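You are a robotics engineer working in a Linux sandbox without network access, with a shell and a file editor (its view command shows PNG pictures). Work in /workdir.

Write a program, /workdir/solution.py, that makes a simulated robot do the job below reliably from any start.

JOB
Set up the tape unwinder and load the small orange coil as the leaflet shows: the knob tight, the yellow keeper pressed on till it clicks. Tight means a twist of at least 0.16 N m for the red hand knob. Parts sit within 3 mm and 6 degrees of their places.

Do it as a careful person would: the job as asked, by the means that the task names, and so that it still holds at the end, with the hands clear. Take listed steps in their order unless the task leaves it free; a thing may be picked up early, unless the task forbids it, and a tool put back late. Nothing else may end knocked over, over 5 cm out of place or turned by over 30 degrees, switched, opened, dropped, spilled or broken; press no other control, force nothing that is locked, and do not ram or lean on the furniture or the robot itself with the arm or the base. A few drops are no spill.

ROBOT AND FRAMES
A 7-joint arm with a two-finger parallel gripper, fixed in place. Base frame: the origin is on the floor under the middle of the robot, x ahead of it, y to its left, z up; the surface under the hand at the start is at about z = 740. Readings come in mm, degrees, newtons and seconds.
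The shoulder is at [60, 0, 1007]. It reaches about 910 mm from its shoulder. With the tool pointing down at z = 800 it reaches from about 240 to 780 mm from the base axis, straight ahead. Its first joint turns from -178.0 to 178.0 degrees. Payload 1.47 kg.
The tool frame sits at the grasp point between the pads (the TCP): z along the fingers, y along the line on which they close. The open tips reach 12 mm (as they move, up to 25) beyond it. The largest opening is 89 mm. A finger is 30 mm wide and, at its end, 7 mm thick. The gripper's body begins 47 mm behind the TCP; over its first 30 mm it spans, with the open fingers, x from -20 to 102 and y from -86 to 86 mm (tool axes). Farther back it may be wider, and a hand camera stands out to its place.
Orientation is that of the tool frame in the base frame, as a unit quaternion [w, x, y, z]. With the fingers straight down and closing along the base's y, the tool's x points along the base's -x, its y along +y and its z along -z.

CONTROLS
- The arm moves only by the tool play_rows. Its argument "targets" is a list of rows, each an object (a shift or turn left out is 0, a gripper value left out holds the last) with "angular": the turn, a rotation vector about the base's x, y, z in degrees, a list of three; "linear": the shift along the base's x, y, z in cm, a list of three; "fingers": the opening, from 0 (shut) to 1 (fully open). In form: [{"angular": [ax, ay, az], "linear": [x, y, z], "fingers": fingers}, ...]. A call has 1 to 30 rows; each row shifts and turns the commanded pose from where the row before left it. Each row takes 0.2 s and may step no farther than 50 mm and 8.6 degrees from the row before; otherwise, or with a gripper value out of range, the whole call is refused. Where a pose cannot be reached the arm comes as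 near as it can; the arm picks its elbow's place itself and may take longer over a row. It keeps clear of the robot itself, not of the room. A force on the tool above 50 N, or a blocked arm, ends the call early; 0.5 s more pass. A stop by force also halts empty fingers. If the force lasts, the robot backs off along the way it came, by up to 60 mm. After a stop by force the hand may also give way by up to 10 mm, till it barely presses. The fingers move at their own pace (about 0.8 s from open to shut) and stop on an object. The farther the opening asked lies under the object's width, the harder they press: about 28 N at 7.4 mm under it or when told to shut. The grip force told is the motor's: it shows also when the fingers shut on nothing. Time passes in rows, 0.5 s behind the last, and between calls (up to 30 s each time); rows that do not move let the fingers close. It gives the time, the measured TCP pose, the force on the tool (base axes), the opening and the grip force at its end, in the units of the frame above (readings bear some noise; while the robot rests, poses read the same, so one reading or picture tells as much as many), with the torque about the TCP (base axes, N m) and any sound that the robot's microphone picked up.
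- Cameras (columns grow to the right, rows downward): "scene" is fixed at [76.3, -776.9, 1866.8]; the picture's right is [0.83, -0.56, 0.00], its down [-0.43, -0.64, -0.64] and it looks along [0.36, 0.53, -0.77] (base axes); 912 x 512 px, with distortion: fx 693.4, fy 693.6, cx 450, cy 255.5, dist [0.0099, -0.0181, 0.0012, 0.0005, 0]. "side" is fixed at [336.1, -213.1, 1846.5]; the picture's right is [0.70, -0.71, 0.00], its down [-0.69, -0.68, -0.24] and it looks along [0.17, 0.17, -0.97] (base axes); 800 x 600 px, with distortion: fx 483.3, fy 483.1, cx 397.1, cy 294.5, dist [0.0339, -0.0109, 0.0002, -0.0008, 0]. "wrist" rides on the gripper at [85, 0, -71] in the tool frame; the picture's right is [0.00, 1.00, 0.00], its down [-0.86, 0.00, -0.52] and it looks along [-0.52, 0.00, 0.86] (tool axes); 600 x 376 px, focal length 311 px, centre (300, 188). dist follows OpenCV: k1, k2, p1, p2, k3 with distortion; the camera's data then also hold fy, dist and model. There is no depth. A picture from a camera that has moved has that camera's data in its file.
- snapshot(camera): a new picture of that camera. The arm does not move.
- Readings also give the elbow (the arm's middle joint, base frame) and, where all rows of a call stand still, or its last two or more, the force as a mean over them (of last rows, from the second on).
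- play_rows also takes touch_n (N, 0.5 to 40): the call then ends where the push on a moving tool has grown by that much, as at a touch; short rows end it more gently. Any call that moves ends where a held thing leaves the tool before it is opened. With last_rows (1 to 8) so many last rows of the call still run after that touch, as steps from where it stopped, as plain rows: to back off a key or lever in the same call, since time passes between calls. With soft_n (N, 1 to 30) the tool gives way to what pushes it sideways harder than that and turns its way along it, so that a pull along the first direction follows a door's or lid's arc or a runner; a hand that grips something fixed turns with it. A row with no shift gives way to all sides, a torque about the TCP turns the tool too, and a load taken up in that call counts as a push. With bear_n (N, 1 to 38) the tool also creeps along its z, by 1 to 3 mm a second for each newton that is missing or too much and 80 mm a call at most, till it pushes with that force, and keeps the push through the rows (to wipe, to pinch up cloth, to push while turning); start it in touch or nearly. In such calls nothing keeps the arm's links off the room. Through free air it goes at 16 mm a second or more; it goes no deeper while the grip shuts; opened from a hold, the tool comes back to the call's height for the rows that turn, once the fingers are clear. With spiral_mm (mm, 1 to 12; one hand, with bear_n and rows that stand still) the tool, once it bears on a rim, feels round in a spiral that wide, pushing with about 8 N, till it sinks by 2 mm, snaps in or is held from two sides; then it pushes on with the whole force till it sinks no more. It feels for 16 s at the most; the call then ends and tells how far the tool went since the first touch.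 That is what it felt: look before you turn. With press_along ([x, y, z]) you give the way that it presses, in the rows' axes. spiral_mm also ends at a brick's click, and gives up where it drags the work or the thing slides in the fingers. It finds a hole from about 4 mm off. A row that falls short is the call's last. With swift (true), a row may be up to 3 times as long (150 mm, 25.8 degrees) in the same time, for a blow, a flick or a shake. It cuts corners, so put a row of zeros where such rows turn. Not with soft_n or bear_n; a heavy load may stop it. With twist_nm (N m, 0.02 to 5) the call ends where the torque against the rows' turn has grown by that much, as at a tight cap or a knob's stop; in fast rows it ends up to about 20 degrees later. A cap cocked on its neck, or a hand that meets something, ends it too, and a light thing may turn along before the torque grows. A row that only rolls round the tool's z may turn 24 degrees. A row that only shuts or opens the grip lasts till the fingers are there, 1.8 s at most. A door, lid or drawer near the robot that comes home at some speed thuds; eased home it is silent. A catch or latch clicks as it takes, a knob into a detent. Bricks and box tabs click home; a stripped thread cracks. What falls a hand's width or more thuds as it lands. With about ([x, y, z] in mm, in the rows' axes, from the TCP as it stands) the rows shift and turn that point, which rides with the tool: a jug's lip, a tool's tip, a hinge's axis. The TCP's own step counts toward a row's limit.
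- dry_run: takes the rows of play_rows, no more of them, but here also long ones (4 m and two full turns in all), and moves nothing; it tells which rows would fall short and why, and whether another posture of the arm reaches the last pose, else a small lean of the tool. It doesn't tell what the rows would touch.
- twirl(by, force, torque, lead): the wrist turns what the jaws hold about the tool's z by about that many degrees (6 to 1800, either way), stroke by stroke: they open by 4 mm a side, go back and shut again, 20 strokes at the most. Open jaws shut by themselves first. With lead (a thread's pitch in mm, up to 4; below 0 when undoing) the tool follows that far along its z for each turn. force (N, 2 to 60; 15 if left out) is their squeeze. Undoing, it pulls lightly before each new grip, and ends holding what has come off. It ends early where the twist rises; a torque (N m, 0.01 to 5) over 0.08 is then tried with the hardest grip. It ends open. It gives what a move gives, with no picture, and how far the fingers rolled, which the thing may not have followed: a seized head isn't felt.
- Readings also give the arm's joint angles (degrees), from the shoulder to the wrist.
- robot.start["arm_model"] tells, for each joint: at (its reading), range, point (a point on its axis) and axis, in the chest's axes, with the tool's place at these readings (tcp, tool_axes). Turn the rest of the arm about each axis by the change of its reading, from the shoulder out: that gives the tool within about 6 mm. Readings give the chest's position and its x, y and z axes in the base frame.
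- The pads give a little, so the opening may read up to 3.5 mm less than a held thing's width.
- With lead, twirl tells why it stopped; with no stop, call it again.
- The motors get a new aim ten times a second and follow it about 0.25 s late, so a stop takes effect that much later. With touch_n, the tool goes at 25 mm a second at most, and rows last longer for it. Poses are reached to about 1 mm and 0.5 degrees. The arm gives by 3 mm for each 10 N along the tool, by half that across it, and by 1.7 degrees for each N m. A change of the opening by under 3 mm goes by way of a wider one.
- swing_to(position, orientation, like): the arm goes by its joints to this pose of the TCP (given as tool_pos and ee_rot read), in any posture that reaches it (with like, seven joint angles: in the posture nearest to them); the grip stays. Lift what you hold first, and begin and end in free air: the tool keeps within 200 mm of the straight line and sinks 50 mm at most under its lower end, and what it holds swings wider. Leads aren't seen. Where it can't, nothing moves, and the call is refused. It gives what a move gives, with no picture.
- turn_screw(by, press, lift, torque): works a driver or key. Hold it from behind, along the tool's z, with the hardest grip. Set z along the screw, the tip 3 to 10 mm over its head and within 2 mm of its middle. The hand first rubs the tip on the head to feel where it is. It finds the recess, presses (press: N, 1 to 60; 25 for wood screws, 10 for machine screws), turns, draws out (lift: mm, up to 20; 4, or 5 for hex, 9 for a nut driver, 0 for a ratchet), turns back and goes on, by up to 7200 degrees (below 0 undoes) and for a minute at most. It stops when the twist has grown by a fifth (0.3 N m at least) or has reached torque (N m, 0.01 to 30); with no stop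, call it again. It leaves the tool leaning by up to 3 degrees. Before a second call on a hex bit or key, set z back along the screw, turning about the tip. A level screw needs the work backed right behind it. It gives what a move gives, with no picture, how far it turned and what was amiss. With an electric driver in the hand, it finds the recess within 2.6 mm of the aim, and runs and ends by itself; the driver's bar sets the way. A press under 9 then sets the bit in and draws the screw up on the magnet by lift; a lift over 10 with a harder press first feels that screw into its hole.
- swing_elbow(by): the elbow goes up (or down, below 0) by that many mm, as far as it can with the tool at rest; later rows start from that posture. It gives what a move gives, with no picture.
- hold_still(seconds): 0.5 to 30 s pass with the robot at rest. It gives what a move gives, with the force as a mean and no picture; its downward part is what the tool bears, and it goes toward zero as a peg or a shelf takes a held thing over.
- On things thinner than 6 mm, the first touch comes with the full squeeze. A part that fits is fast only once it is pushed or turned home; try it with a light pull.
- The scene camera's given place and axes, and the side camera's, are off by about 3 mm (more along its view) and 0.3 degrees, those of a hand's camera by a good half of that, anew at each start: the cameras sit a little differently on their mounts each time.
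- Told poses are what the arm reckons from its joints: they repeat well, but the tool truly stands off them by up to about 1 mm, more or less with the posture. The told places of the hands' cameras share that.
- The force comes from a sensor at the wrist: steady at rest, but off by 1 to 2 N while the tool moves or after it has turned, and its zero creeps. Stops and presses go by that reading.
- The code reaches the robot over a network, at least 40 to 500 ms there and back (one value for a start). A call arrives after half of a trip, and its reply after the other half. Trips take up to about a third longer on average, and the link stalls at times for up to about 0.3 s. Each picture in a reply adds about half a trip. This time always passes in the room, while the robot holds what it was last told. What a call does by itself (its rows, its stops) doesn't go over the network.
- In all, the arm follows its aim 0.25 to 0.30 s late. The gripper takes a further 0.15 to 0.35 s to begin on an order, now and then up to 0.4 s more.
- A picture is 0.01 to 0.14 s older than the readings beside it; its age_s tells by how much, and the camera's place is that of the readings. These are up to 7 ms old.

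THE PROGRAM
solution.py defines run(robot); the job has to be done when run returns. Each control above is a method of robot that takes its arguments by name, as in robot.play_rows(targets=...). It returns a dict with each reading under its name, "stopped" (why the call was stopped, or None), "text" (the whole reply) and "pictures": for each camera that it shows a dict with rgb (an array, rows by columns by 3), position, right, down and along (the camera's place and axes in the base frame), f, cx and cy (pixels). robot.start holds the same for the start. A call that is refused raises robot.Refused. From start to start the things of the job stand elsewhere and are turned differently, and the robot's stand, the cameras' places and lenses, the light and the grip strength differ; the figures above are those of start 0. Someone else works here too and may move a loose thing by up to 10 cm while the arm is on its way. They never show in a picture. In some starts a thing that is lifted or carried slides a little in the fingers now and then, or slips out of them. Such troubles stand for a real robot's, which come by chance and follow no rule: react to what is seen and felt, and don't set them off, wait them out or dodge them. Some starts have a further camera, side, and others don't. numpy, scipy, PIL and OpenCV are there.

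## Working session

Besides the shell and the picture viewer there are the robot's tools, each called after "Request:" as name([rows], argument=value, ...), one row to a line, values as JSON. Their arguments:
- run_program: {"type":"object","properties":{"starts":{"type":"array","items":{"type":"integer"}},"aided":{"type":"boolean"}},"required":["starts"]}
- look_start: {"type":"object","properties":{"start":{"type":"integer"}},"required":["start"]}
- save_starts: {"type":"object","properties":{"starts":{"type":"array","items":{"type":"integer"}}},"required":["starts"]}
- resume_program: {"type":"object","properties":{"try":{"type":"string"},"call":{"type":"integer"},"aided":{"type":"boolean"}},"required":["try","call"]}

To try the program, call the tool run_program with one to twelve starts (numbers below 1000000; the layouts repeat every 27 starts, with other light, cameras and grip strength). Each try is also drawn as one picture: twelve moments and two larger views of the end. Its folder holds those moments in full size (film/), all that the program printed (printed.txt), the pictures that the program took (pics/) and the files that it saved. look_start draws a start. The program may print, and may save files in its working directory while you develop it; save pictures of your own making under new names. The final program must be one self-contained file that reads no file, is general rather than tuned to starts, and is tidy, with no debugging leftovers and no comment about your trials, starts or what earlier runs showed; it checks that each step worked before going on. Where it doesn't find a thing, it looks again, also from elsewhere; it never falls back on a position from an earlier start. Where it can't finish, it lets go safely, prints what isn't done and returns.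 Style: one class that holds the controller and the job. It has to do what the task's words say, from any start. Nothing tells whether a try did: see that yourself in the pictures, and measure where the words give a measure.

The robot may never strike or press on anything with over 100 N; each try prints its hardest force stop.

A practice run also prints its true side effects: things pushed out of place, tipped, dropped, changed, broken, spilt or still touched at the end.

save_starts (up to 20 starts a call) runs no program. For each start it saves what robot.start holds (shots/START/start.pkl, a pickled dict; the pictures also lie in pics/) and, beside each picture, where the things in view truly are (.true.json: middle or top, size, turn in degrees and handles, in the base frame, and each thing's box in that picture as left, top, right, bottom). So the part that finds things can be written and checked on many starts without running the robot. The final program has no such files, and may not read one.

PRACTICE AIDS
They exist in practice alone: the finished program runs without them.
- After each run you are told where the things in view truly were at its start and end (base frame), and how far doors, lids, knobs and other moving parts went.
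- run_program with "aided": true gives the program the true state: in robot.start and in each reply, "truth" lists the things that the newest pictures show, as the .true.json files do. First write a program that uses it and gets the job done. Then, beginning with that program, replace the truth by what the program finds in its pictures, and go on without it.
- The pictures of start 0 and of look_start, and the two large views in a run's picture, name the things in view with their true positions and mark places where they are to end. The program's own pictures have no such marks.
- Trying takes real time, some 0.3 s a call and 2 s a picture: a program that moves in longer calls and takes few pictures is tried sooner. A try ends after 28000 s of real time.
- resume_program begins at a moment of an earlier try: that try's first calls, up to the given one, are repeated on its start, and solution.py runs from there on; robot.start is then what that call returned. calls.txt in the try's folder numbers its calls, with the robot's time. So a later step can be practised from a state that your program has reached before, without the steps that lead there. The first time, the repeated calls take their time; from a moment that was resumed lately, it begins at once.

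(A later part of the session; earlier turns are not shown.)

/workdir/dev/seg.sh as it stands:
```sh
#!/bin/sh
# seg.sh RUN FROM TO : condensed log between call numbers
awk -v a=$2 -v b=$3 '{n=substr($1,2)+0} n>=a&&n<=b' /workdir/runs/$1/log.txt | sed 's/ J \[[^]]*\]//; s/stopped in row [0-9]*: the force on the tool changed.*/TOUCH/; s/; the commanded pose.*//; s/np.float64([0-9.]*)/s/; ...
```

```bash
cd /workdir; cp solution.py dev/sol_016.py; for r in 016_start3 016_start7 016_start10; do for n in $(grep "TROUBLE.*slipped" runs/$r/log.txt | sed 's/^\[\([0-9]*\).*/\1/'); do echo == $r; dev/seg.sh $r $((n-2)) $((n+6)) 170 | grep -v " look "; done; done; n=$(grep "TROUBLE.*slipped" runs/016_start3/log.txt | sed 's/^\[\([0-9]*\).*/\1/'); dev/seg.sh 016_start3 $((n+7)) $((n+28)) 170 | grep "fit\|detect\|look\|TROU"
```

```text
== 016_start3
[302 595s] fit keeper (4, 4, 0, 0, 0, s) (414.4,-458.6,740.0) y151 t0.0 d [ 0. -0.3 0. ] score 0.80 shown 0.74 est-true [ 0.4 -0.6 -0.1] tilt 0 
[303 596s] 4 (414.7,-457.9,797.9) y-28 t0.0 w 22.0 F [-0.2 0.3 -0.1] 
[303 596s] took True
[303 596s] PUT keeper
[304 600s] 13 (555.3,-272.3,863.2) y-1 t0.2 w 0.0 F [ 0.6 1.1 -0.2] stopped in row 12: the held thing left the tool
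[304 600s] TROUBLE the keeper slipped out of the fingers
[305 601s] 6 (553.9,-273.5,937.5) y-2 t0.2 w 0.0 F [-0.2 0.1 0.1] 
[306 605s] 11 (522.9,-254.2,1016.9) y-26 t31.0 w 88.8 F [0.9 1.3 0.4] 
[308 606s] detect keeper (475.5,-394.8,740.0) y163 t0.0 0.76/0.83
[308 606s] TAKE keeper (475.5,-394.8,740.0) y163 t0.0 seat
[309 613s] 22 (475.8,-395.7,840.3) y-107 t0.1 w 66.0 F [-0.3 -1.4 1. ] 
== 016_start7
[67 112s] fit plate (4, 4, 0, 0, 0, s) (475.6,38.0,740.0) y111 t0.0 d [-0. 0.3 -0. ] score 0.75 shown 0.66 est-true [-0.4 1. -0. ] tilt 0 
[68 114s] 4 (476.3,37.6,809.1) y-9 t0.3 w 0.0 F [-0.1 -0.1 -0.1] 
[68 114s] TROUBLE the plate slipped out of the fingers
[69 114s] 6 (476.3,37.7,808.9) y-9 t0.3 w 0.0 F [-0.2 -0.3 -0.1] stopped in row 1: the held thing left the tool
[70 115s] 1 (475.2,37.5,821.6) y-9 t0.2 w 0.0 F [-0.1 0. 0. ] 
[71 118s] 12 (440.5,33.7,1016.7) y4 t30.8 w 88.3 F [ 0.3 -0.1 -0.8] 
[73 119s] detect plate (474.5,37.9,740.0) y111 t0.0 0.93/1.23
[73 119s] TAKE plate (474.5,37.9,740.0) y111 t0.0 seat
[74 123s] 11 (473.9,38.0,853.0) y-9 t0.5 w 46.1 F [ 0. -0.2 -0.1] 
== 016_start7
[167 248s] fit coil (4, 4, 0, 0, 0, 0) (673.6,-542.0,740.0) y-171 t0.0 d [0.9 0.2 0. ] score 0.64 shown 0.51 est-true [ 0.6 -0. 0. ] tilt 0 
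[168 250s] 4 (673.9,-471.5,799.5) y-6 t19.9 w 33.6 F [-0.3 0.5 -4.1] 
[168 250s] took True
[168 250s] PUT coil
[169 254s] 30 (677.8,-386.6,883.2) y-43 t8.9 w 0.0 F [ 0.4 0.4 -0.1] stopped in row 17: the held thing left the tool
[169 254s] TROUBLE the coil slipped out of the fingers
[170 256s] 6 (677.2,-388.3,959.3) y-43 t8.8 w 0.0 F [0. 0.4 0.4] 
[171 261s] 16 (628.7,-358.7,1015.8) y-29 t30.8 w 88.8 F [0.1 0.1 0. ] 
[173 262s] detect coil (655.3,-498.3,740.0) y-0 t0.0 0.66/0.89
[173 262s] fit coil (2, 2, 0, 0, 0, 0) (655.3,-498.3,740.0) y-4 t0.0 d [-0. 0. -0.] score 0.64 shown 1.00 est-true [-0.7 1.7 -0. ] tilt 0 
[173 262s] fit coil (2, 2, 0, 0, 0, 0) (655.5,-498.9,740.0) y176 t0.0 d [ 0.2 -0.7 -0. ] score 0.85 shown 1.00 est-true [-0.5 1.1 -0. ] tilt 0 
[173 262s] TAKE coil (655.5,-498.9,740.0) y176 t0.0 seat
[174 269s] 26 (590.7,-473.1,844.1) y70 t9.7 w 46.7 F [0.1 0.1 0.4] 
== 016_start10
[152 230s] fit coil (4, 4, 0, 0, 0, 0) (651.6,-611.8,740.0) y-90 t0.0 d [-0.8 0.7 -0. ] score 0.67 shown 0.51 est-true [ 0.6 0.2 -0. ] tilt 0 
[153 232s] 4 (582.0,-622.3,800.6) y-75 t38.1 w 32.5 F [ 0. -0.3 -3.7] 
[153 232s] took True
[153 232s] PUT coil
[154 235s] 30 (657.5,-441.2,875.5) y-54 t35.9 w 0.0 F [-1.3 -1.7 -0.2] stopped in row 13: the held thing left the tool
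[154 235s] TROUBLE the coil slipped out of the fingers
[155 237s] 6 (661.5,-437.7,951.5) y-54 t36.0 w 0.0 F [ 0.1 -0.4 -0.3] 
[156 241s] 11 (598.9,-405.5,1016.1) y-34 t30.9 w 88.3 F [-0.1 -0.2 -0.1] 
[158 242s] detect coil (687.1,-540.8,740.0) y0 t0.0 0.73/0.97
[158 242s] fit coil (2, 2, 0, 0, 0, 0) (687.5,-540.7,740.0) y-69 t0.0 d [ 0.4 0.1 -0. ] score 0.79 shown 1.00 est-true [ 0.5 0.3 -0. ] tilt 0 
[158 242s] fit coil (2, 2, 0, 0, 0, 0) (686.9,-541.4,740.0) y111 t0.0 d [-0.3 -0.6 -0. ] score 0.60 shown 1.00 est-true [-0.1 -0.4 -0. ] tilt 0 
[158 242s] TAKE coil (687.5,-540.7,740.0) y-69 t0.0 seat
[159 251s] 30 (673.6,-473.3,858.4) y-166 t20.3 w 46.7 F [-0.1 -0.5 0.3] 
[160 252s] 5 (675.8,-470.8,846.4) y-174 t19.8 w 46.7 F [-0.5 -0.2 0.5] 
[311 614s] look 61 (475.8,-395.4,840.3) y-107 t0.1
[311 614s] fit keeper (8, 8, 0, 0, 0, s) (481.4,-391.7,740.0) y163 t0.0 d [ 5.8 3.1 -0. ] score 0.32 shown 0.88 est-true [ 3.4 -0.7 -14.1] tilt 0 
[311 614s] TROUBLE the keeper is not where it was
[315 622s] look 62 (448.6,-370.6,1016.4) y-40 t31.3
[315 622s] detect keeper (478.9,-391.0,740.0) y163 t0.0 0.72/0.79
[318 629s] look 63 (479.0,-390.9,839.9) y-107 t0.2
[318 629s] fit keeper (8, 8, 0, 0, 0, s) (482.8,-385.2,740.0) y163 t0.0 d [3.9 5.8 0. ] score 0.42 shown 0.88 est-true [ 4.8 5.8 -14.1] tilt 0 
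[321 632s] look 64 (482.5,-385.6,840.5) y-107 t0.5
[321 632s] fit keeper (8, 8, 0, 0, 0, s) (480.6,-391.5,740.0) y163 t0.0 d [-2.2 -6.3 -0. ] score 0.32 shown 0.88 est-true [ 2.6 -0.5 -14.1] tilt 0 
[321 632s] TROUBLE the keeper is not where it was
[325 640s] look 65 (455.1,-361.3,1015.8) y-39 t31.1
[325 640s] detect keeper (478.5,-391.2,740.0) y163 t0.0 0.73/0.80
[328 647s] look 66 (478.4,-390.8,840.5) y-107 t0.3
[328 647s] fit keeper (8, 8, 0, 0, 0, s) (483.1,-385.0,740.0) y163 t0.0 d [4.5 6.1 0. ] score 0.41 shown 0.88 est-true [ 5.1 6. -14.1] tilt 0 
[331 650s] look 67 (482.9,-385.0,840.3) y-107 t0.2
[331 650s] fit keeper (8, 8, 0, 0, 0, s) (482.6,-385.5,740.0) y163 t0.0 d [-0.5 -0.5 0. ] score 0.42 shown 0.88 est-true [ 4.6 5.5 -14.1] tilt 0 
```

```bash
cd /workdir; wc -l dev/src/*.py dev/hooks.py
```

```text
  151 dev/src/a_head.py
  101 dev/src/a_tail.py
  203 dev/src/b_see.py
  123 dev/src/c_find.py
  137 dev/src/d_move.py
  129 dev/src/e_plan.py
  239 dev/src/f_handle.py
  189 dev/src/g_job.py
   51 dev/hooks.py
 1323 total
```

```bash
cd /workdir; cat dev/src/a_head.py dev/src/a_tail.py dev/src/b_see.py
```

```text
"""Sets up the tape unwinder and loads the coil, in the order of the leaflet.

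Every thing is a small 3D model. Fitted to the edges in the hand camera's pictures, the models
tell where the parts lie, how they sit in the fingers and whether they are seated; the same
models give the relief that grips and paths are planned over. Units are mm, degrees and newtons.
"""
import itertools
from types import SimpleNamespace as Record

import cv2
import numpy as np
from scipy import ndimage
from scipy.spatial import ConvexHull
from scipy.spatial.transform import Rotation

TABLE = 740.0
X, Y, Z = np.eye(3)


def turn(axis, degrees):
    """The pose that turns about an axis through the origin."""
    pose = np.eye(4)
    pose[:3, :3] = cv2.Rodrigues(np.radians(degrees) * np.asarray(axis, float))[0]
    return pose


def shift(x=0.0, y=0.0, z=0.0):
    """The pose that only shifts."""
    pose = np.eye(4)
    pose[:3, 3] = x, y, z
    return pose


def twist(step):
    """The pose of a small step: three shifts, then a rotation vector in degrees."""
    return shift(*step[:3]) @ turn(step[3:], 1.0)


def carry(pose, points):
    """Points taken along by a pose."""
    return np.asarray(points, float) @ pose[:3, :3].T + pose[:3, 3]


def heading(vector):
    """The direction of a vector as seen from above."""
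    return float(np.degrees(np.arctan2(vector[1], vector[0])))


def ring_of(radius, z, count, x=0.0, y=0.0):
    """Evenly spaced points on a level circle."""
    angle = np.arange(count) * 2 * np.pi / count
    return np.c_[x + radius * np.cos(angle), y + radius * np.sin(angle), np.full(count, z)]


def line(start, end):
    """A straight edge, as samples of place and direction."""
    start, end = np.array(start, float), np.array(end, float)
    length = np.linalg.norm(end - start)
    count = int(np.clip(length / 2.5, 2, 24))
    points = start + np.outer((np.arange(count) + 0.5) / count, end - start)
    return Record(edges=[np.c_[points, np.tile((end - start) / length, (count, 1))]])


def hoop(radius, z, x=0.0, y=0.0):
    """A round edge, such as the rim of a hole."""
    count = int(np.clip(radius * 2.5, 14, 72))
    ahead = np.cross(Z, ring_of(1.0, 0.0, count))
    return Record(edges=[np.c_[ring_of(radius, z, count, x, y), ahead]])


def barrel(radius, low, high, x=0.0, y=0.0, top=None, rims=(0, 1)):
    """An upright cylinder, or a cone up to the radius top; rims tells which ends show an edge."""
    top = top or radius
    return Record(edges=[hoop((radius, top)[i], (low, high)[i], x, y).edges[0] for i in rims],
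                  solids=[np.r_[ring_of(radius, low, 20, x, y), ring_of(top, high, 20, x, y)]],
                  barrels=[(x, y, low, high, radius, top)])


def winding(inner, outer, height):
    """A wound ring. Its two radii are tables by the angle, since both ends of the tape make a step."""
    circle, edges = ring_of(1.0, 0.0, 72), []
    for table, z in itertools.product((inner, outer), (0, height)):
        radii = np.interp(np.arange(72) * 5, list(table), list(table.values()), period=360)
        edges.append(np.c_[circle * radii[:, None] + z * Z, np.cross(Z, circle)])
    bounds = max(inner.values()), min(outer.values())
    corners = np.stack([ring_of(r, z, 24) for r in bounds for z in (0, height)], 1)
    return Record(edges=edges, solids=[np.r_[corners[i - 1], corners[i]] for i in range(24)])


def prism(outline, low, high, pose=np.eye(4)):
    """A convex outline raised from one height to another."""
    foot, top = (carry(pose, [(x, y, z) for x, y in outline]) for z in (low, high))
    ends = [(rim[i - 1], rim[i]) for rim in (foot, top) for i in range(len(outline))]
    return Record(edges=[line(a, b).edges[0] for a, b in ends + list(zip(foot, top))],
                  solids=[np.r_[foot, top]])


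def box(xs, ys, zs, pose=np.eye(4)):
    """A block between the given bounds."""
    return prism([(xs[0], ys[0]), (xs[1], ys[0]), (xs[1], ys[1]), (xs[0], ys[1])], *zs, pose)


def shape(*pieces):
    """Joins pieces into a model: edge samples, convex solids and their bounding planes."""
    edges, solids, barrels = ([item for piece in pieces for item in getattr(piece, name, [])]
                              for name in ("edges", "solids", "barrels"))
    corners = np.vstack(solids)
    middle = (corners.min(0) + corners.max(0)) / 2
    return Record(edges=np.vstack(edges), solids=solids, barrels=barrels, corners=corners,
                  planes=[np.unique(ConvexHull(s).equations.round(5), axis=0) for s in solids],
                  middle=middle, radius=np.linalg.norm(corners - middle, axis=1).max())


def cloud(model, spacing):
    """Points all over a model's surface, for testing what it would touch."""
    low, high = model.corners.min(0), model.corners.max(0)
    ticks = [np.linspace(a, b, int((b - a) / spacing) + 2) for a, b in zip(low, high)]
    grid = np.stack(np.meshgrid(*ticks, indexing="ij"), -1)
    inside = np.any([(grid @ p[:, :3].T + p[:, 3]).max(-1) < 0.01 for p in model.planes], axis=0)
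    return np.r_[grid[inside & ~ndimage.binary_erosion(inside)], model.edges[:, :3], model.corners]


HOLES = ring_of(47.0, 8.0, 3)
POSTS = np.array([(12.5, -150.0, 32.0), (-12.5, -150.0, 32.0)])
LOBES = [carry(turn(Z, 60 * i + side), 19 * X)[:2] for i in range(6) for side in (-6, 6)]
LABEL = [(-50, -143, 12), (-36, -143, 12), (-36, -107, 12), (-50, -107, 12)]

# Each model stands on z = 0; the base has its origin under the spindle.
SHAPES = {
    "base": shape(box((-54, 54), (-183.7, 58.7), (0, 12)), box((-29, 29), (-166, -134), (12, 32)),
                  barrel(6, 12, 81.5), barrel(4, 81.5, 97.5),
                  *(barrel(3, 32, 71.5, x, y) for x, y, _ in POSTS),
                  *(line(LABEL[i - 1], LABEL[i]) for i in range(4)),
                  *(hoop(6.7, 13, x, y) for x in (-42.5, 42.5) for y in (-172, 47))),
    "leaflet": shape(box((0, 300), (-210, 210), (-3, 0), turn(Y, -61))),
    "strip": shape(box((-66, 66), (-16, 16), (0, 14)), *(hoop(4.4, 14, x) for x in (-45, 0, 45))),
    "bearing": shape(barrel(21, 0, 16), hoop(21, 11), hoop(21, 5.3), hoop(6.2, 16)),
    "plate": shape(barrel(100, 0, 8), barrel(16, 8, 36), hoop(6.2, 36),
                   *(hoop(4, z, x, y) for x, y, z in HOLES)),
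    "pin": shape(barrel(3.2, 0, 7, rims=[0]), barrel(7, 7, 27, rims=[0]),
                 barrel(7, 27, 33.5, top=3.9, rims=[1])),
    "coil": shape(winding({15: 55.5, 100: 53.7, 142: 53.7, 148: 55.8, 290: 55.8},
                          {137: 85.9, 143: 85.1, 285: 85.3, 310: 85.9}, 22)),
    "retainer": shape(barrel(15, 0, 18), hoop(6.2, 18),
                      *(box((10, 82), (-8, 8), (0, 4), turn(Z, a)) for a in (0, 120, 240))),
    "knob": shape(barrel(8, 0, 5.3), prism(LOBES, 5.3, 18), hoop(4, 18)),
    "roller": shape(barrel(12, 0, 30), hoop(3.2, 30), hoop(3.2, 0)),
    "keeper": shape(box((-25.9, 25.9), (-10.9, 10.9), (0, 13.7)),
                    *(hoop(3.2, z, x) for x in (-12.5, 12.5) for z in (0, 13.7))),
}

# The ways in which a thing can rest on the table, as turns of its model.
UPRIGHT, LYING, ON_EDGE, OVER = np.eye(4), turn(Y, 90), turn(X, 90), turn(X, 180)

# How many there are, their colour, the height at which it shows from above, the turn after which
# the model repeats (0: round) and the ways in which it may be found. Big things come first.
KINDS = {
    "base": Record(count=1, colour="blue", level=12, period=360, rests=[UPRIGHT]),
    "plate": Record(count=1, colour="blue", level=8, period=120, rests=[UPRIGHT]),
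    "coil": Record(count=1, colour="orange", level=22, period=0, rests=[UPRIGHT]),
    "retainer": Record(count=1, colour="black", level=4, period=120, rests=[UPRIGHT]),
    "strip": Record(count=1, colour="wood", level=14, period=180, rests=[UPRIGHT]),
    "keeper": Record(count=1, colour="yellow", level=14, period=180, rests=[UPRIGHT, ON_EDGE]),
    "knob": Record(count=1, colour="red", level=18, period=60, rests=[UPRIGHT]),
    "bearing": Record(count=1, colour="steel", level=16, period=0, rests=[UPRIGHT]),
    "roller": Record(count=2, colour="white", level=27, period=0, rests=[UPRIGHT, LYING]),
    "pin": Record(count=3, colour="yellow", level=14, period=0, rests=[UPRIGHT, LYING]),
}

# Colours against the table's: hue and its tolerance, least and greatest strength.
HUES = {"red": (0, 18, 0.35, 9), "orange": (33, 16, 0.3, 9), "wood": (42, 28, 0.09, 0.42),
        "yellow": (77, 20, 0.4, 9), "blue": (-105, 40, 0.09, 0.6)}

# The map of the table: cell size, the corner with the least x and y, and the cells along each.
CELL, MAP_CORNER, MAP_SIZE = 2.0, np.array([100.0, -900.0]), (550, 900)

# A finger, from its side view: y is the distance from the pad and z that beyond the tip.
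FINGER = shape(*(prism(outline, -15.3, 15.3, np.eye(4)[[2, 0, 1, 3]]) for outline in (
    [(0, 0), (7, 0), (7, -17), (0, -17)], [(0, -17), (12.5, -17), (13, -38), (0, -38)],
    [(0, -38), (15, -38), (34, -59), (38, -85), (0, -59)])))
FINGER_POINTS = cloud(FINGER, 4.5)

# The rest of the hand in the tool frame: palm, body, wrist, camera and its bracket.
HAND_POINTS = np.vstack([cloud(shape(piece), spacing) for piece, spacing in (
    (box((-20, 20), (-45, 45), (-80, -45)), 6), (barrel(40, -150, -77), 14),
    (barrel(46, -290, -150), 18), (box((60, 104), (-24, 24), (-110, -58)), 9),
    (box((20, 60), (-24, 24), (-110, -74)), 12))])


def grip(width, floor, low, high, x=0.0, angles=range(0, 180, 15), cost=0.0):
    """Ways to pinch an upright part: the pads, width apart, meet it at x between two heights.

    The fingertips stay floor above the part's foot. Angles give the line of closing.
    """
    return [Record(width=width, floor=floor, ends=np.array([(x, 0, low), (x, 0, high)]),
                   across=turn(Z, angle)[:3, 0], cost=cost) for angle in angles]


def around(grips, angles):
    """The same ways to pinch, repeated around a part's axis."""
    return [Record(**{**vars(g), "ends": carry(turn(Z, a), g.ends),
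                      "across": carry(turn(Z, a), g.across)}) for g in grips for a in angles]


GRIPS = {
    "bearing": grip(42, 7, 0, 16),
    "plate": grip(32, 14, 8, 36),
    "pin": grip(14, 12.5, 7, 27) + grip(14, 4, 7, 27, cost=60),
    "coil": around(grip(32.5, 3, 0, 22, x=70.2, angles=[0]), range(0, 360, 15)),
    "retainer": grip(30, 6, 4, 18) + around(grip(16, 0.8, 0, 4, 60, [90], 80), (0, 120, 240)),
    "knob": grip(37, 5, 5, 18, angles=range(0, 180, 30)),
    "roller": grip(24, 10, 0, 30),
    "keeper": grip(22, 3, 0, 14, angles=[90]) + grip(52, 3, 0, 14, angles=[0], cost=25)
              + grip(54, 3, 0, 14, angles=[-14, 14], cost=70),
}
LYING_GRIPS = {
    "pin": grip(14, 1.2, 7, 27, angles=[90]),
    "roller": grip(24, 3, 0, 30, angles=[90]),
}
TILTS = (0, 10, -10, 20, -20, 30, -30, 38, 45, 51, 56)

# Room around the hand, and what it costs to make do with less than that.
MARGINS = ((7.0, 15), (4.0, 40), (2.2, 80), (1.0, np.inf))

# The steps of the leaflet: what each part goes on and where, how far above its seat it starts to
# enter, and how far short of it the part is let go, so that the palm stays off the spindle.
STEPS = {
    "bearing": Record(on="base", places=[(0, 0, 12)], entry=86, short=16),
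    "plate": Record(on="base", places=[(0, 0, 28)], entry=70, short=0),
    "pin": Record(on="plate", places=HOLES - (0, 0, 7.5), entry=8, short=0),
    "coil": Record(on="plate", places=[(0, 0, 8)], entry=27, short=0),
    "retainer": Record(on="plate", places=[(0, 0, 36)], entry=34, short=0),
    "knob": Record(on="base", places=[(0, 0, 90)], entry=8, short=0),
    "roller": Record(on="base", places=POSTS, entry=40, short=0),
    "keeper": Record(on="base", places=[(0, -150, 63)], entry=9, short=0),
}
BANDS = -50.0  # the direction of the coil's pale bands in the leaflet
TIGHT = 0.24  # N m
HOVER = 75.0  # how far over a grip the hand stops to look
RELEASE = 8.0  # how much the fingers open to let go
SURE = 0.35  # the least score of a fit that is believed
SURVEY = [carry(turn(Z, bearing), (radius, 0, TABLE)) for radius, bearing in (
    (450, 0), (450, 45), (740, 50), (740, 17), (740, -17), (740, -50), (450, -45))]

JOINT_LIMITS = np.array([(-170, -110, -170, 33, -110, -75, -140), (170, 110, 170, 170, 110, 150, 140)])
FOLDED = np.array([0, -5, 0, 105, 0, 75, 0])

# Ways across the table, the best first: their height and how far the arm folds up between the ends.
ROUTES = sorted(itertools.product(range(70, 330, 25), (0, 0.25, 0.5, 1)), key=lambda r: r[0] + 240 * r[1])
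DOWN = turn(X, 180)
MOUNT_SPREAD = np.array([2.0, 2.0, 3.0, 0.3, 0.3, 0.3])


class Unwinder:
    """The controller of the arm and the job itself."""

    def __init__(self, robot):
        self.robot = robot
        self.reading = robot.start
        self.seat = np.linalg.inv(self.tool) @ self.camera_pose(robot.start["pictures"]["wrist"])
        self.first_pose = self.tool
        self.mount = np.zeros(6)
        self.held = None
        self.sounds = []
        self.things = [Record(kind=kind, state="lost", pose=None)
                       for kind, about in KINDS.items() for _ in range(about.count)]
        self.base = self.part("base")
        self.shoulder = self.forward(np.array(robot.start["joint angles"]))[1][1]
        self.table = np.zeros(MAP_SIZE[::-1], np.uint8)
        self.views = []
        self.table_tint = np.zeros(2)

    # ---------------------------------------------------------------- pictures

    @property
    def tool(self):
        """The pose of the tool at the last reading."""
        pose = shift(*self.reading["tool_pos"])
        pose[:3, :3] = Rotation.from_quat(np.roll(self.reading["ee_rot"], -1)).as_matrix()
        return pose

    @staticmethod
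    def camera_pose(picture):
        """The pose of a picture's camera, as told."""
        pose = shift(*picture["position"])
        pose[:3, :3] = np.c_[picture["right"], picture["down"], picture["along"]]
        return pose

    def digest(self, picture):
        """Prepares a picture of the hand camera for fitting: gradients, colours and poses."""
        rgb = cv2.GaussianBlur(np.asarray(picture["rgb"], np.float32), (0, 0), 0.7)
        grey = rgb.mean(2)
        tones = np.dstack([grey, rgb[..., 0] - rgb[..., 1], rgb[..., 1] - rgb[..., 2]])
        level = cv2.GaussianBlur(grey, (0, 0), 6)[..., None] + 25
        slopes = [cv2.Sobel(tones, -1, dx, 1 - dx) / (8 * level) for dx in (1, 0)]
        logs = np.log(rgb + 4)
        tool = self.camera_pose(picture) @ np.linalg.inv(self.seat)
        tool[:3, 3] = self.reading["tool_pos"]
        return Record(slopes=slopes, noise=float(np.median(np.linalg.norm(slopes[0], axis=2))),
                      colour=np.dstack([-np.diff(logs), logs.mean(2)]),
                      tool=tool, camera=tool @ self.seat @ twist(self.mount),
                      f=picture["f"], centre=np.array([picture["cx"], picture["cy"]]) - 0.5,
                      size=np.array(grey.shape[::-1]),
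                      fingers=self.fingers(tool, self.reading["width"]))

    @staticmethod
    def tip(opening):
        """How far the fingertips, which swing on links, stand beyond the grasp point."""
        return np.sqrt(55.0 ** 2 - (opening / 2 - 9.0) ** 2) - 30.0

    def fingers(self, tool, opening):
        """The poses of the two fingers."""
        return [tool @ turn(Z, side) @ shift(0, opening / 2, self.tip(opening)) for side in (0, 180)]

    @staticmethod
    def project(view, points):
        """The pixels of points, and the points in the camera's frame."""
        local = (points - view.camera[:3, 3]) @ view.camera[:3, :3]
        return local[:, :2] / np.maximum(local[:, 2:], 1.0) * view.f + view.centre, local

    @staticmethod
    def hidden(model, pose, points, eye, slack):
        """Which points a model, shrunk by slack, hides from an eye."""
        back = np.linalg.inv(pose)
        points, eye = carry(back, points), carry(back, eye)
        result = np.zeros(len(points), bool)
        sight = eye - points
        along = np.clip(((model.middle - points) * sight).sum(1) / (sight ** 2).sum(1), 0, 1)
        miss = np.linalg.norm(points + along[:, None] * sight - model.middle, axis=1)
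        near = np.flatnonzero(miss < model.radius - min(slack, 0))
        for planes in model.planes if len(near) else ():
            rate = sight[near] @ planes[:, :3].T + 1e-9
            cross = -(points[near] @ planes[:, :3].T + planes[:, 3] + slack) / rate
            result[near] |= np.where(rate < 0, cross, 0).max(1) < np.where(rate > 0, cross, 1).min(1)
        return result

    def in_sight(self, view, points, others):
        """Which points lie in the picture, clear of the fingers and of other things."""
        pixels, local = self.project(view, points)
        eye = view.camera[:3, 3]
        seen = (local[:, 2] > 30) & ((pixels > 3) & (pixels < view.size - 4)).all(1)
        for finger in view.fingers:
            seen[seen] = ~self.hidden(FINGER, finger, points[seen], eye, -0.5)
        for other in others:
            seen[seen] = ~self.hidden(SHAPES[other.kind], other.pose, points[seen], eye, 0.4)
        return seen

    def outline(self, kind, pose, view, others):
        """The edge samples of a thing that a view should show: places and directions."""
        model = SHAPES[kind]
        eye = carry(np.linalg.inv(pose), view.camera[:3, 3])
        edges = [model.edges]
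        for x, y, low, high, radius, top in model.barrels:
            away = eye[:2] - (x, y)
            cosine = (radius + (top - radius) * (eye[2] - low) / (high - low)) / np.hypot(*away)
            for side in (-1, 1) if abs(cosine) < 0.95 else ():
                angle = np.arctan2(away[1], away[0]) + side * np.arccos(cosine)
                out = np.array([np.cos(angle), np.sin(angle), 0])
                edges += line((x, y, low) + radius * out, (x, y, high) + top * out).edges
        edges = np.vstack(edges)
        edges = edges[~self.hidden(model, np.eye(4), edges[:, :3], eye, 0.05)]
        points, ahead = carry(pose, edges[:, :3]), edges[:, 3:] @ pose[:3, :3].T
        seen = self.in_sight(view, points, others)
        return points[seen], ahead[seen], seen.mean()

    def sample_edges(self, view, points, ahead, reach):
        """Looks across each edge sample, up to reach pixels away, for edges that run with it.

        Gives how clear an edge there is at each offset, its exact offset, and how many pixels
        the sample moves across its edge when the point moves by a mm along each axis.
        """
        pixels, local = self.project(view, points)
        run = self.project(view, points + 0.1 * ahead)[0] - pixels
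        across = run[:, ::-1] * (1, -1) / (np.linalg.norm(run, axis=1, keepdims=True) + 1e-9)
        offsets = np.arange(-reach - 1, reach + 2)
        spots = (pixels[:, None] + offsets[:, None] * across[:, None]).astype(np.float32)
        du, dv = (cv2.remap(slope, spots, None, cv2.INTER_CUBIC) for slope in view.slopes)
        nu, nv = across[:, 0, None, None], across[:, 1, None, None]
        step = np.linalg.norm(du * nu + dv * nv, axis=2)
        skew = np.linalg.norm(du * nv - dv * nu, axis=2)[:, 1:-1]
        before, here, after = step[:, :-2], step[:, 1:-1], step[:, 2:]
        peak = (here > before) & (here >= after)
        clear = peak * here ** 2 / (here ** 2 + 4 * skew ** 2 + (3 * view.noise + 0.004) ** 2)
        exact = offsets[1:-1] + peak * (after - before) / (2 * (2 * here - before - after) + 1e-9)
        lever = np.c_[across, -(across * local[:, :2]).sum(1) / local[:, 2]]
        return clear, exact, view.f / local[:, 2:] * lever @ view.camera[:3, :3].T

    def fit(self, kind, pose, views, spread, others=(), pivot=None, calibrate=False):
        """Fits a model to the edges in some views.

        spread tells how far off the pose may be: three shifts and three turns, along and about
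        the axes of a pivot (left out: the base's axes through the model's middle).
        Gives the pose, its score (0 to 1) and the largest share of it in sight.
        With calibrate, the camera's seat on its mount is fitted too.
        """
        spread = np.array(spread, float)
        loose = np.r_[spread, MOUNT_SPREAD * calibrate] + 1e-4
        moved = np.r_[np.zeros(6), self.mount * calibrate]
        middle = carry(pose, SHAPES[kind].middle)
        pivot = shift(*middle) if pivot is None else pivot
        for stage in range(3):
            found, shown = [], 0.0
            for view in views:
                points, ahead, share = self.outline(kind, pose, view, others)
                if len(points) >= 8:
                    shown = max(shown, share)
                    found.append((view, points, ahead))
            if not found:
                return Record(pose=pose, score=0.0, shown=0.0)
            scale = max(v.f / np.linalg.norm(v.camera[:3, 3] - pivot[:3, 3]) for v, _, _ in found)
            arm = SHAPES[kind].radius + np.linalg.norm(middle - pivot[:3, 3])
            swing = np.radians(spread[3:].max()) * arm
            reach = 4 if stage else int(min(scale * (np.linalg.norm(spread[:3]) + swing), 45)) + 4
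            rows = []
            for view, points, ahead in found:
                clear, exact, lever = self.sample_edges(view, points, ahead, reach)
                rates = [np.c_[lever @ about[:3, :3], np.radians(
                    np.cross(points - about[:3, 3], lever) @ about[:3, :3])]
                    for about in (pivot, view.camera)]
                rows.append((clear, exact, np.c_[rates[0], -rates[1]]))
            clear, exact, rates = (np.vstack(column) for column in zip(*rows))
            step = np.zeros(12) if stage else self.best_step(clear, rates, spread)
            for blur in (1.0, 0.8, 0.7) if stage else (2.0, 1.5, 1.2, 1.0):
                match = clear * np.exp(-0.5 * ((exact - (rates @ step)[:, None]) / blur) ** 2)
                weight = match.sum(1) / (match.sum(1) + 0.2)
                aim = (match * exact).sum(1) / (match.sum(1) + 1e-9)
                weighed = rates.T * weight * 0.3
                step = np.linalg.solve(weighed @ rates + np.diag(loose ** -2),
                                       weighed @ aim - moved / loose ** 2)
            moved += step
            pose = pivot @ twist(step[:6]) @ np.linalg.inv(pivot) @ pose
            if calibrate:
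                self.mount = moved[6:].copy()
                for view in self.views + list(views):
                    view.camera = view.tool @ self.seat @ twist(self.mount)
        match = clear * np.exp(-0.5 * (exact - (rates @ step)[:, None]) ** 2)
        return Record(pose=pose, score=float(match.max(1).mean()), shown=shown)

    @staticmethod
    def best_step(clear, rates, spread):
        """Tries a grid of steps in the three loosest ways; gives the one that meets most edges."""
        thin = slice(None, None, len(clear) // 250 + 1)
        clear, rates = clear[thin], rates[thin]
        sweep = spread * np.sqrt((rates[:, :6] ** 2).mean(0))
        ways = np.argsort(-sweep)[:3]
        grid = np.array(list(itertools.product(*(
            np.linspace(-1, 1, 2 * int(min(sweep[way] + 0.5, 12)) + 1) * (sweep[way] >= 0.5)
            for way in ways))))
        smooth = ndimage.gaussian_filter1d(clear, max(0.8, sweep.max() / 14), axis=1)
        smooth[:, [0, -1]] = 0
        offset = np.rint(grid * spread[ways] @ rates[:, ways].T).astype(int) + clear.shape[1] // 2
        votes = smooth[np.arange(len(clear)), np.clip(offset, 0, clear.shape[1] - 1)].sum(1)
        step = np.zeros(12)
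        step[ways] = grid[np.argmax(votes * (1 - 0.03 * (grid ** 2).sum(1)))] * spread[ways]
        return step
```

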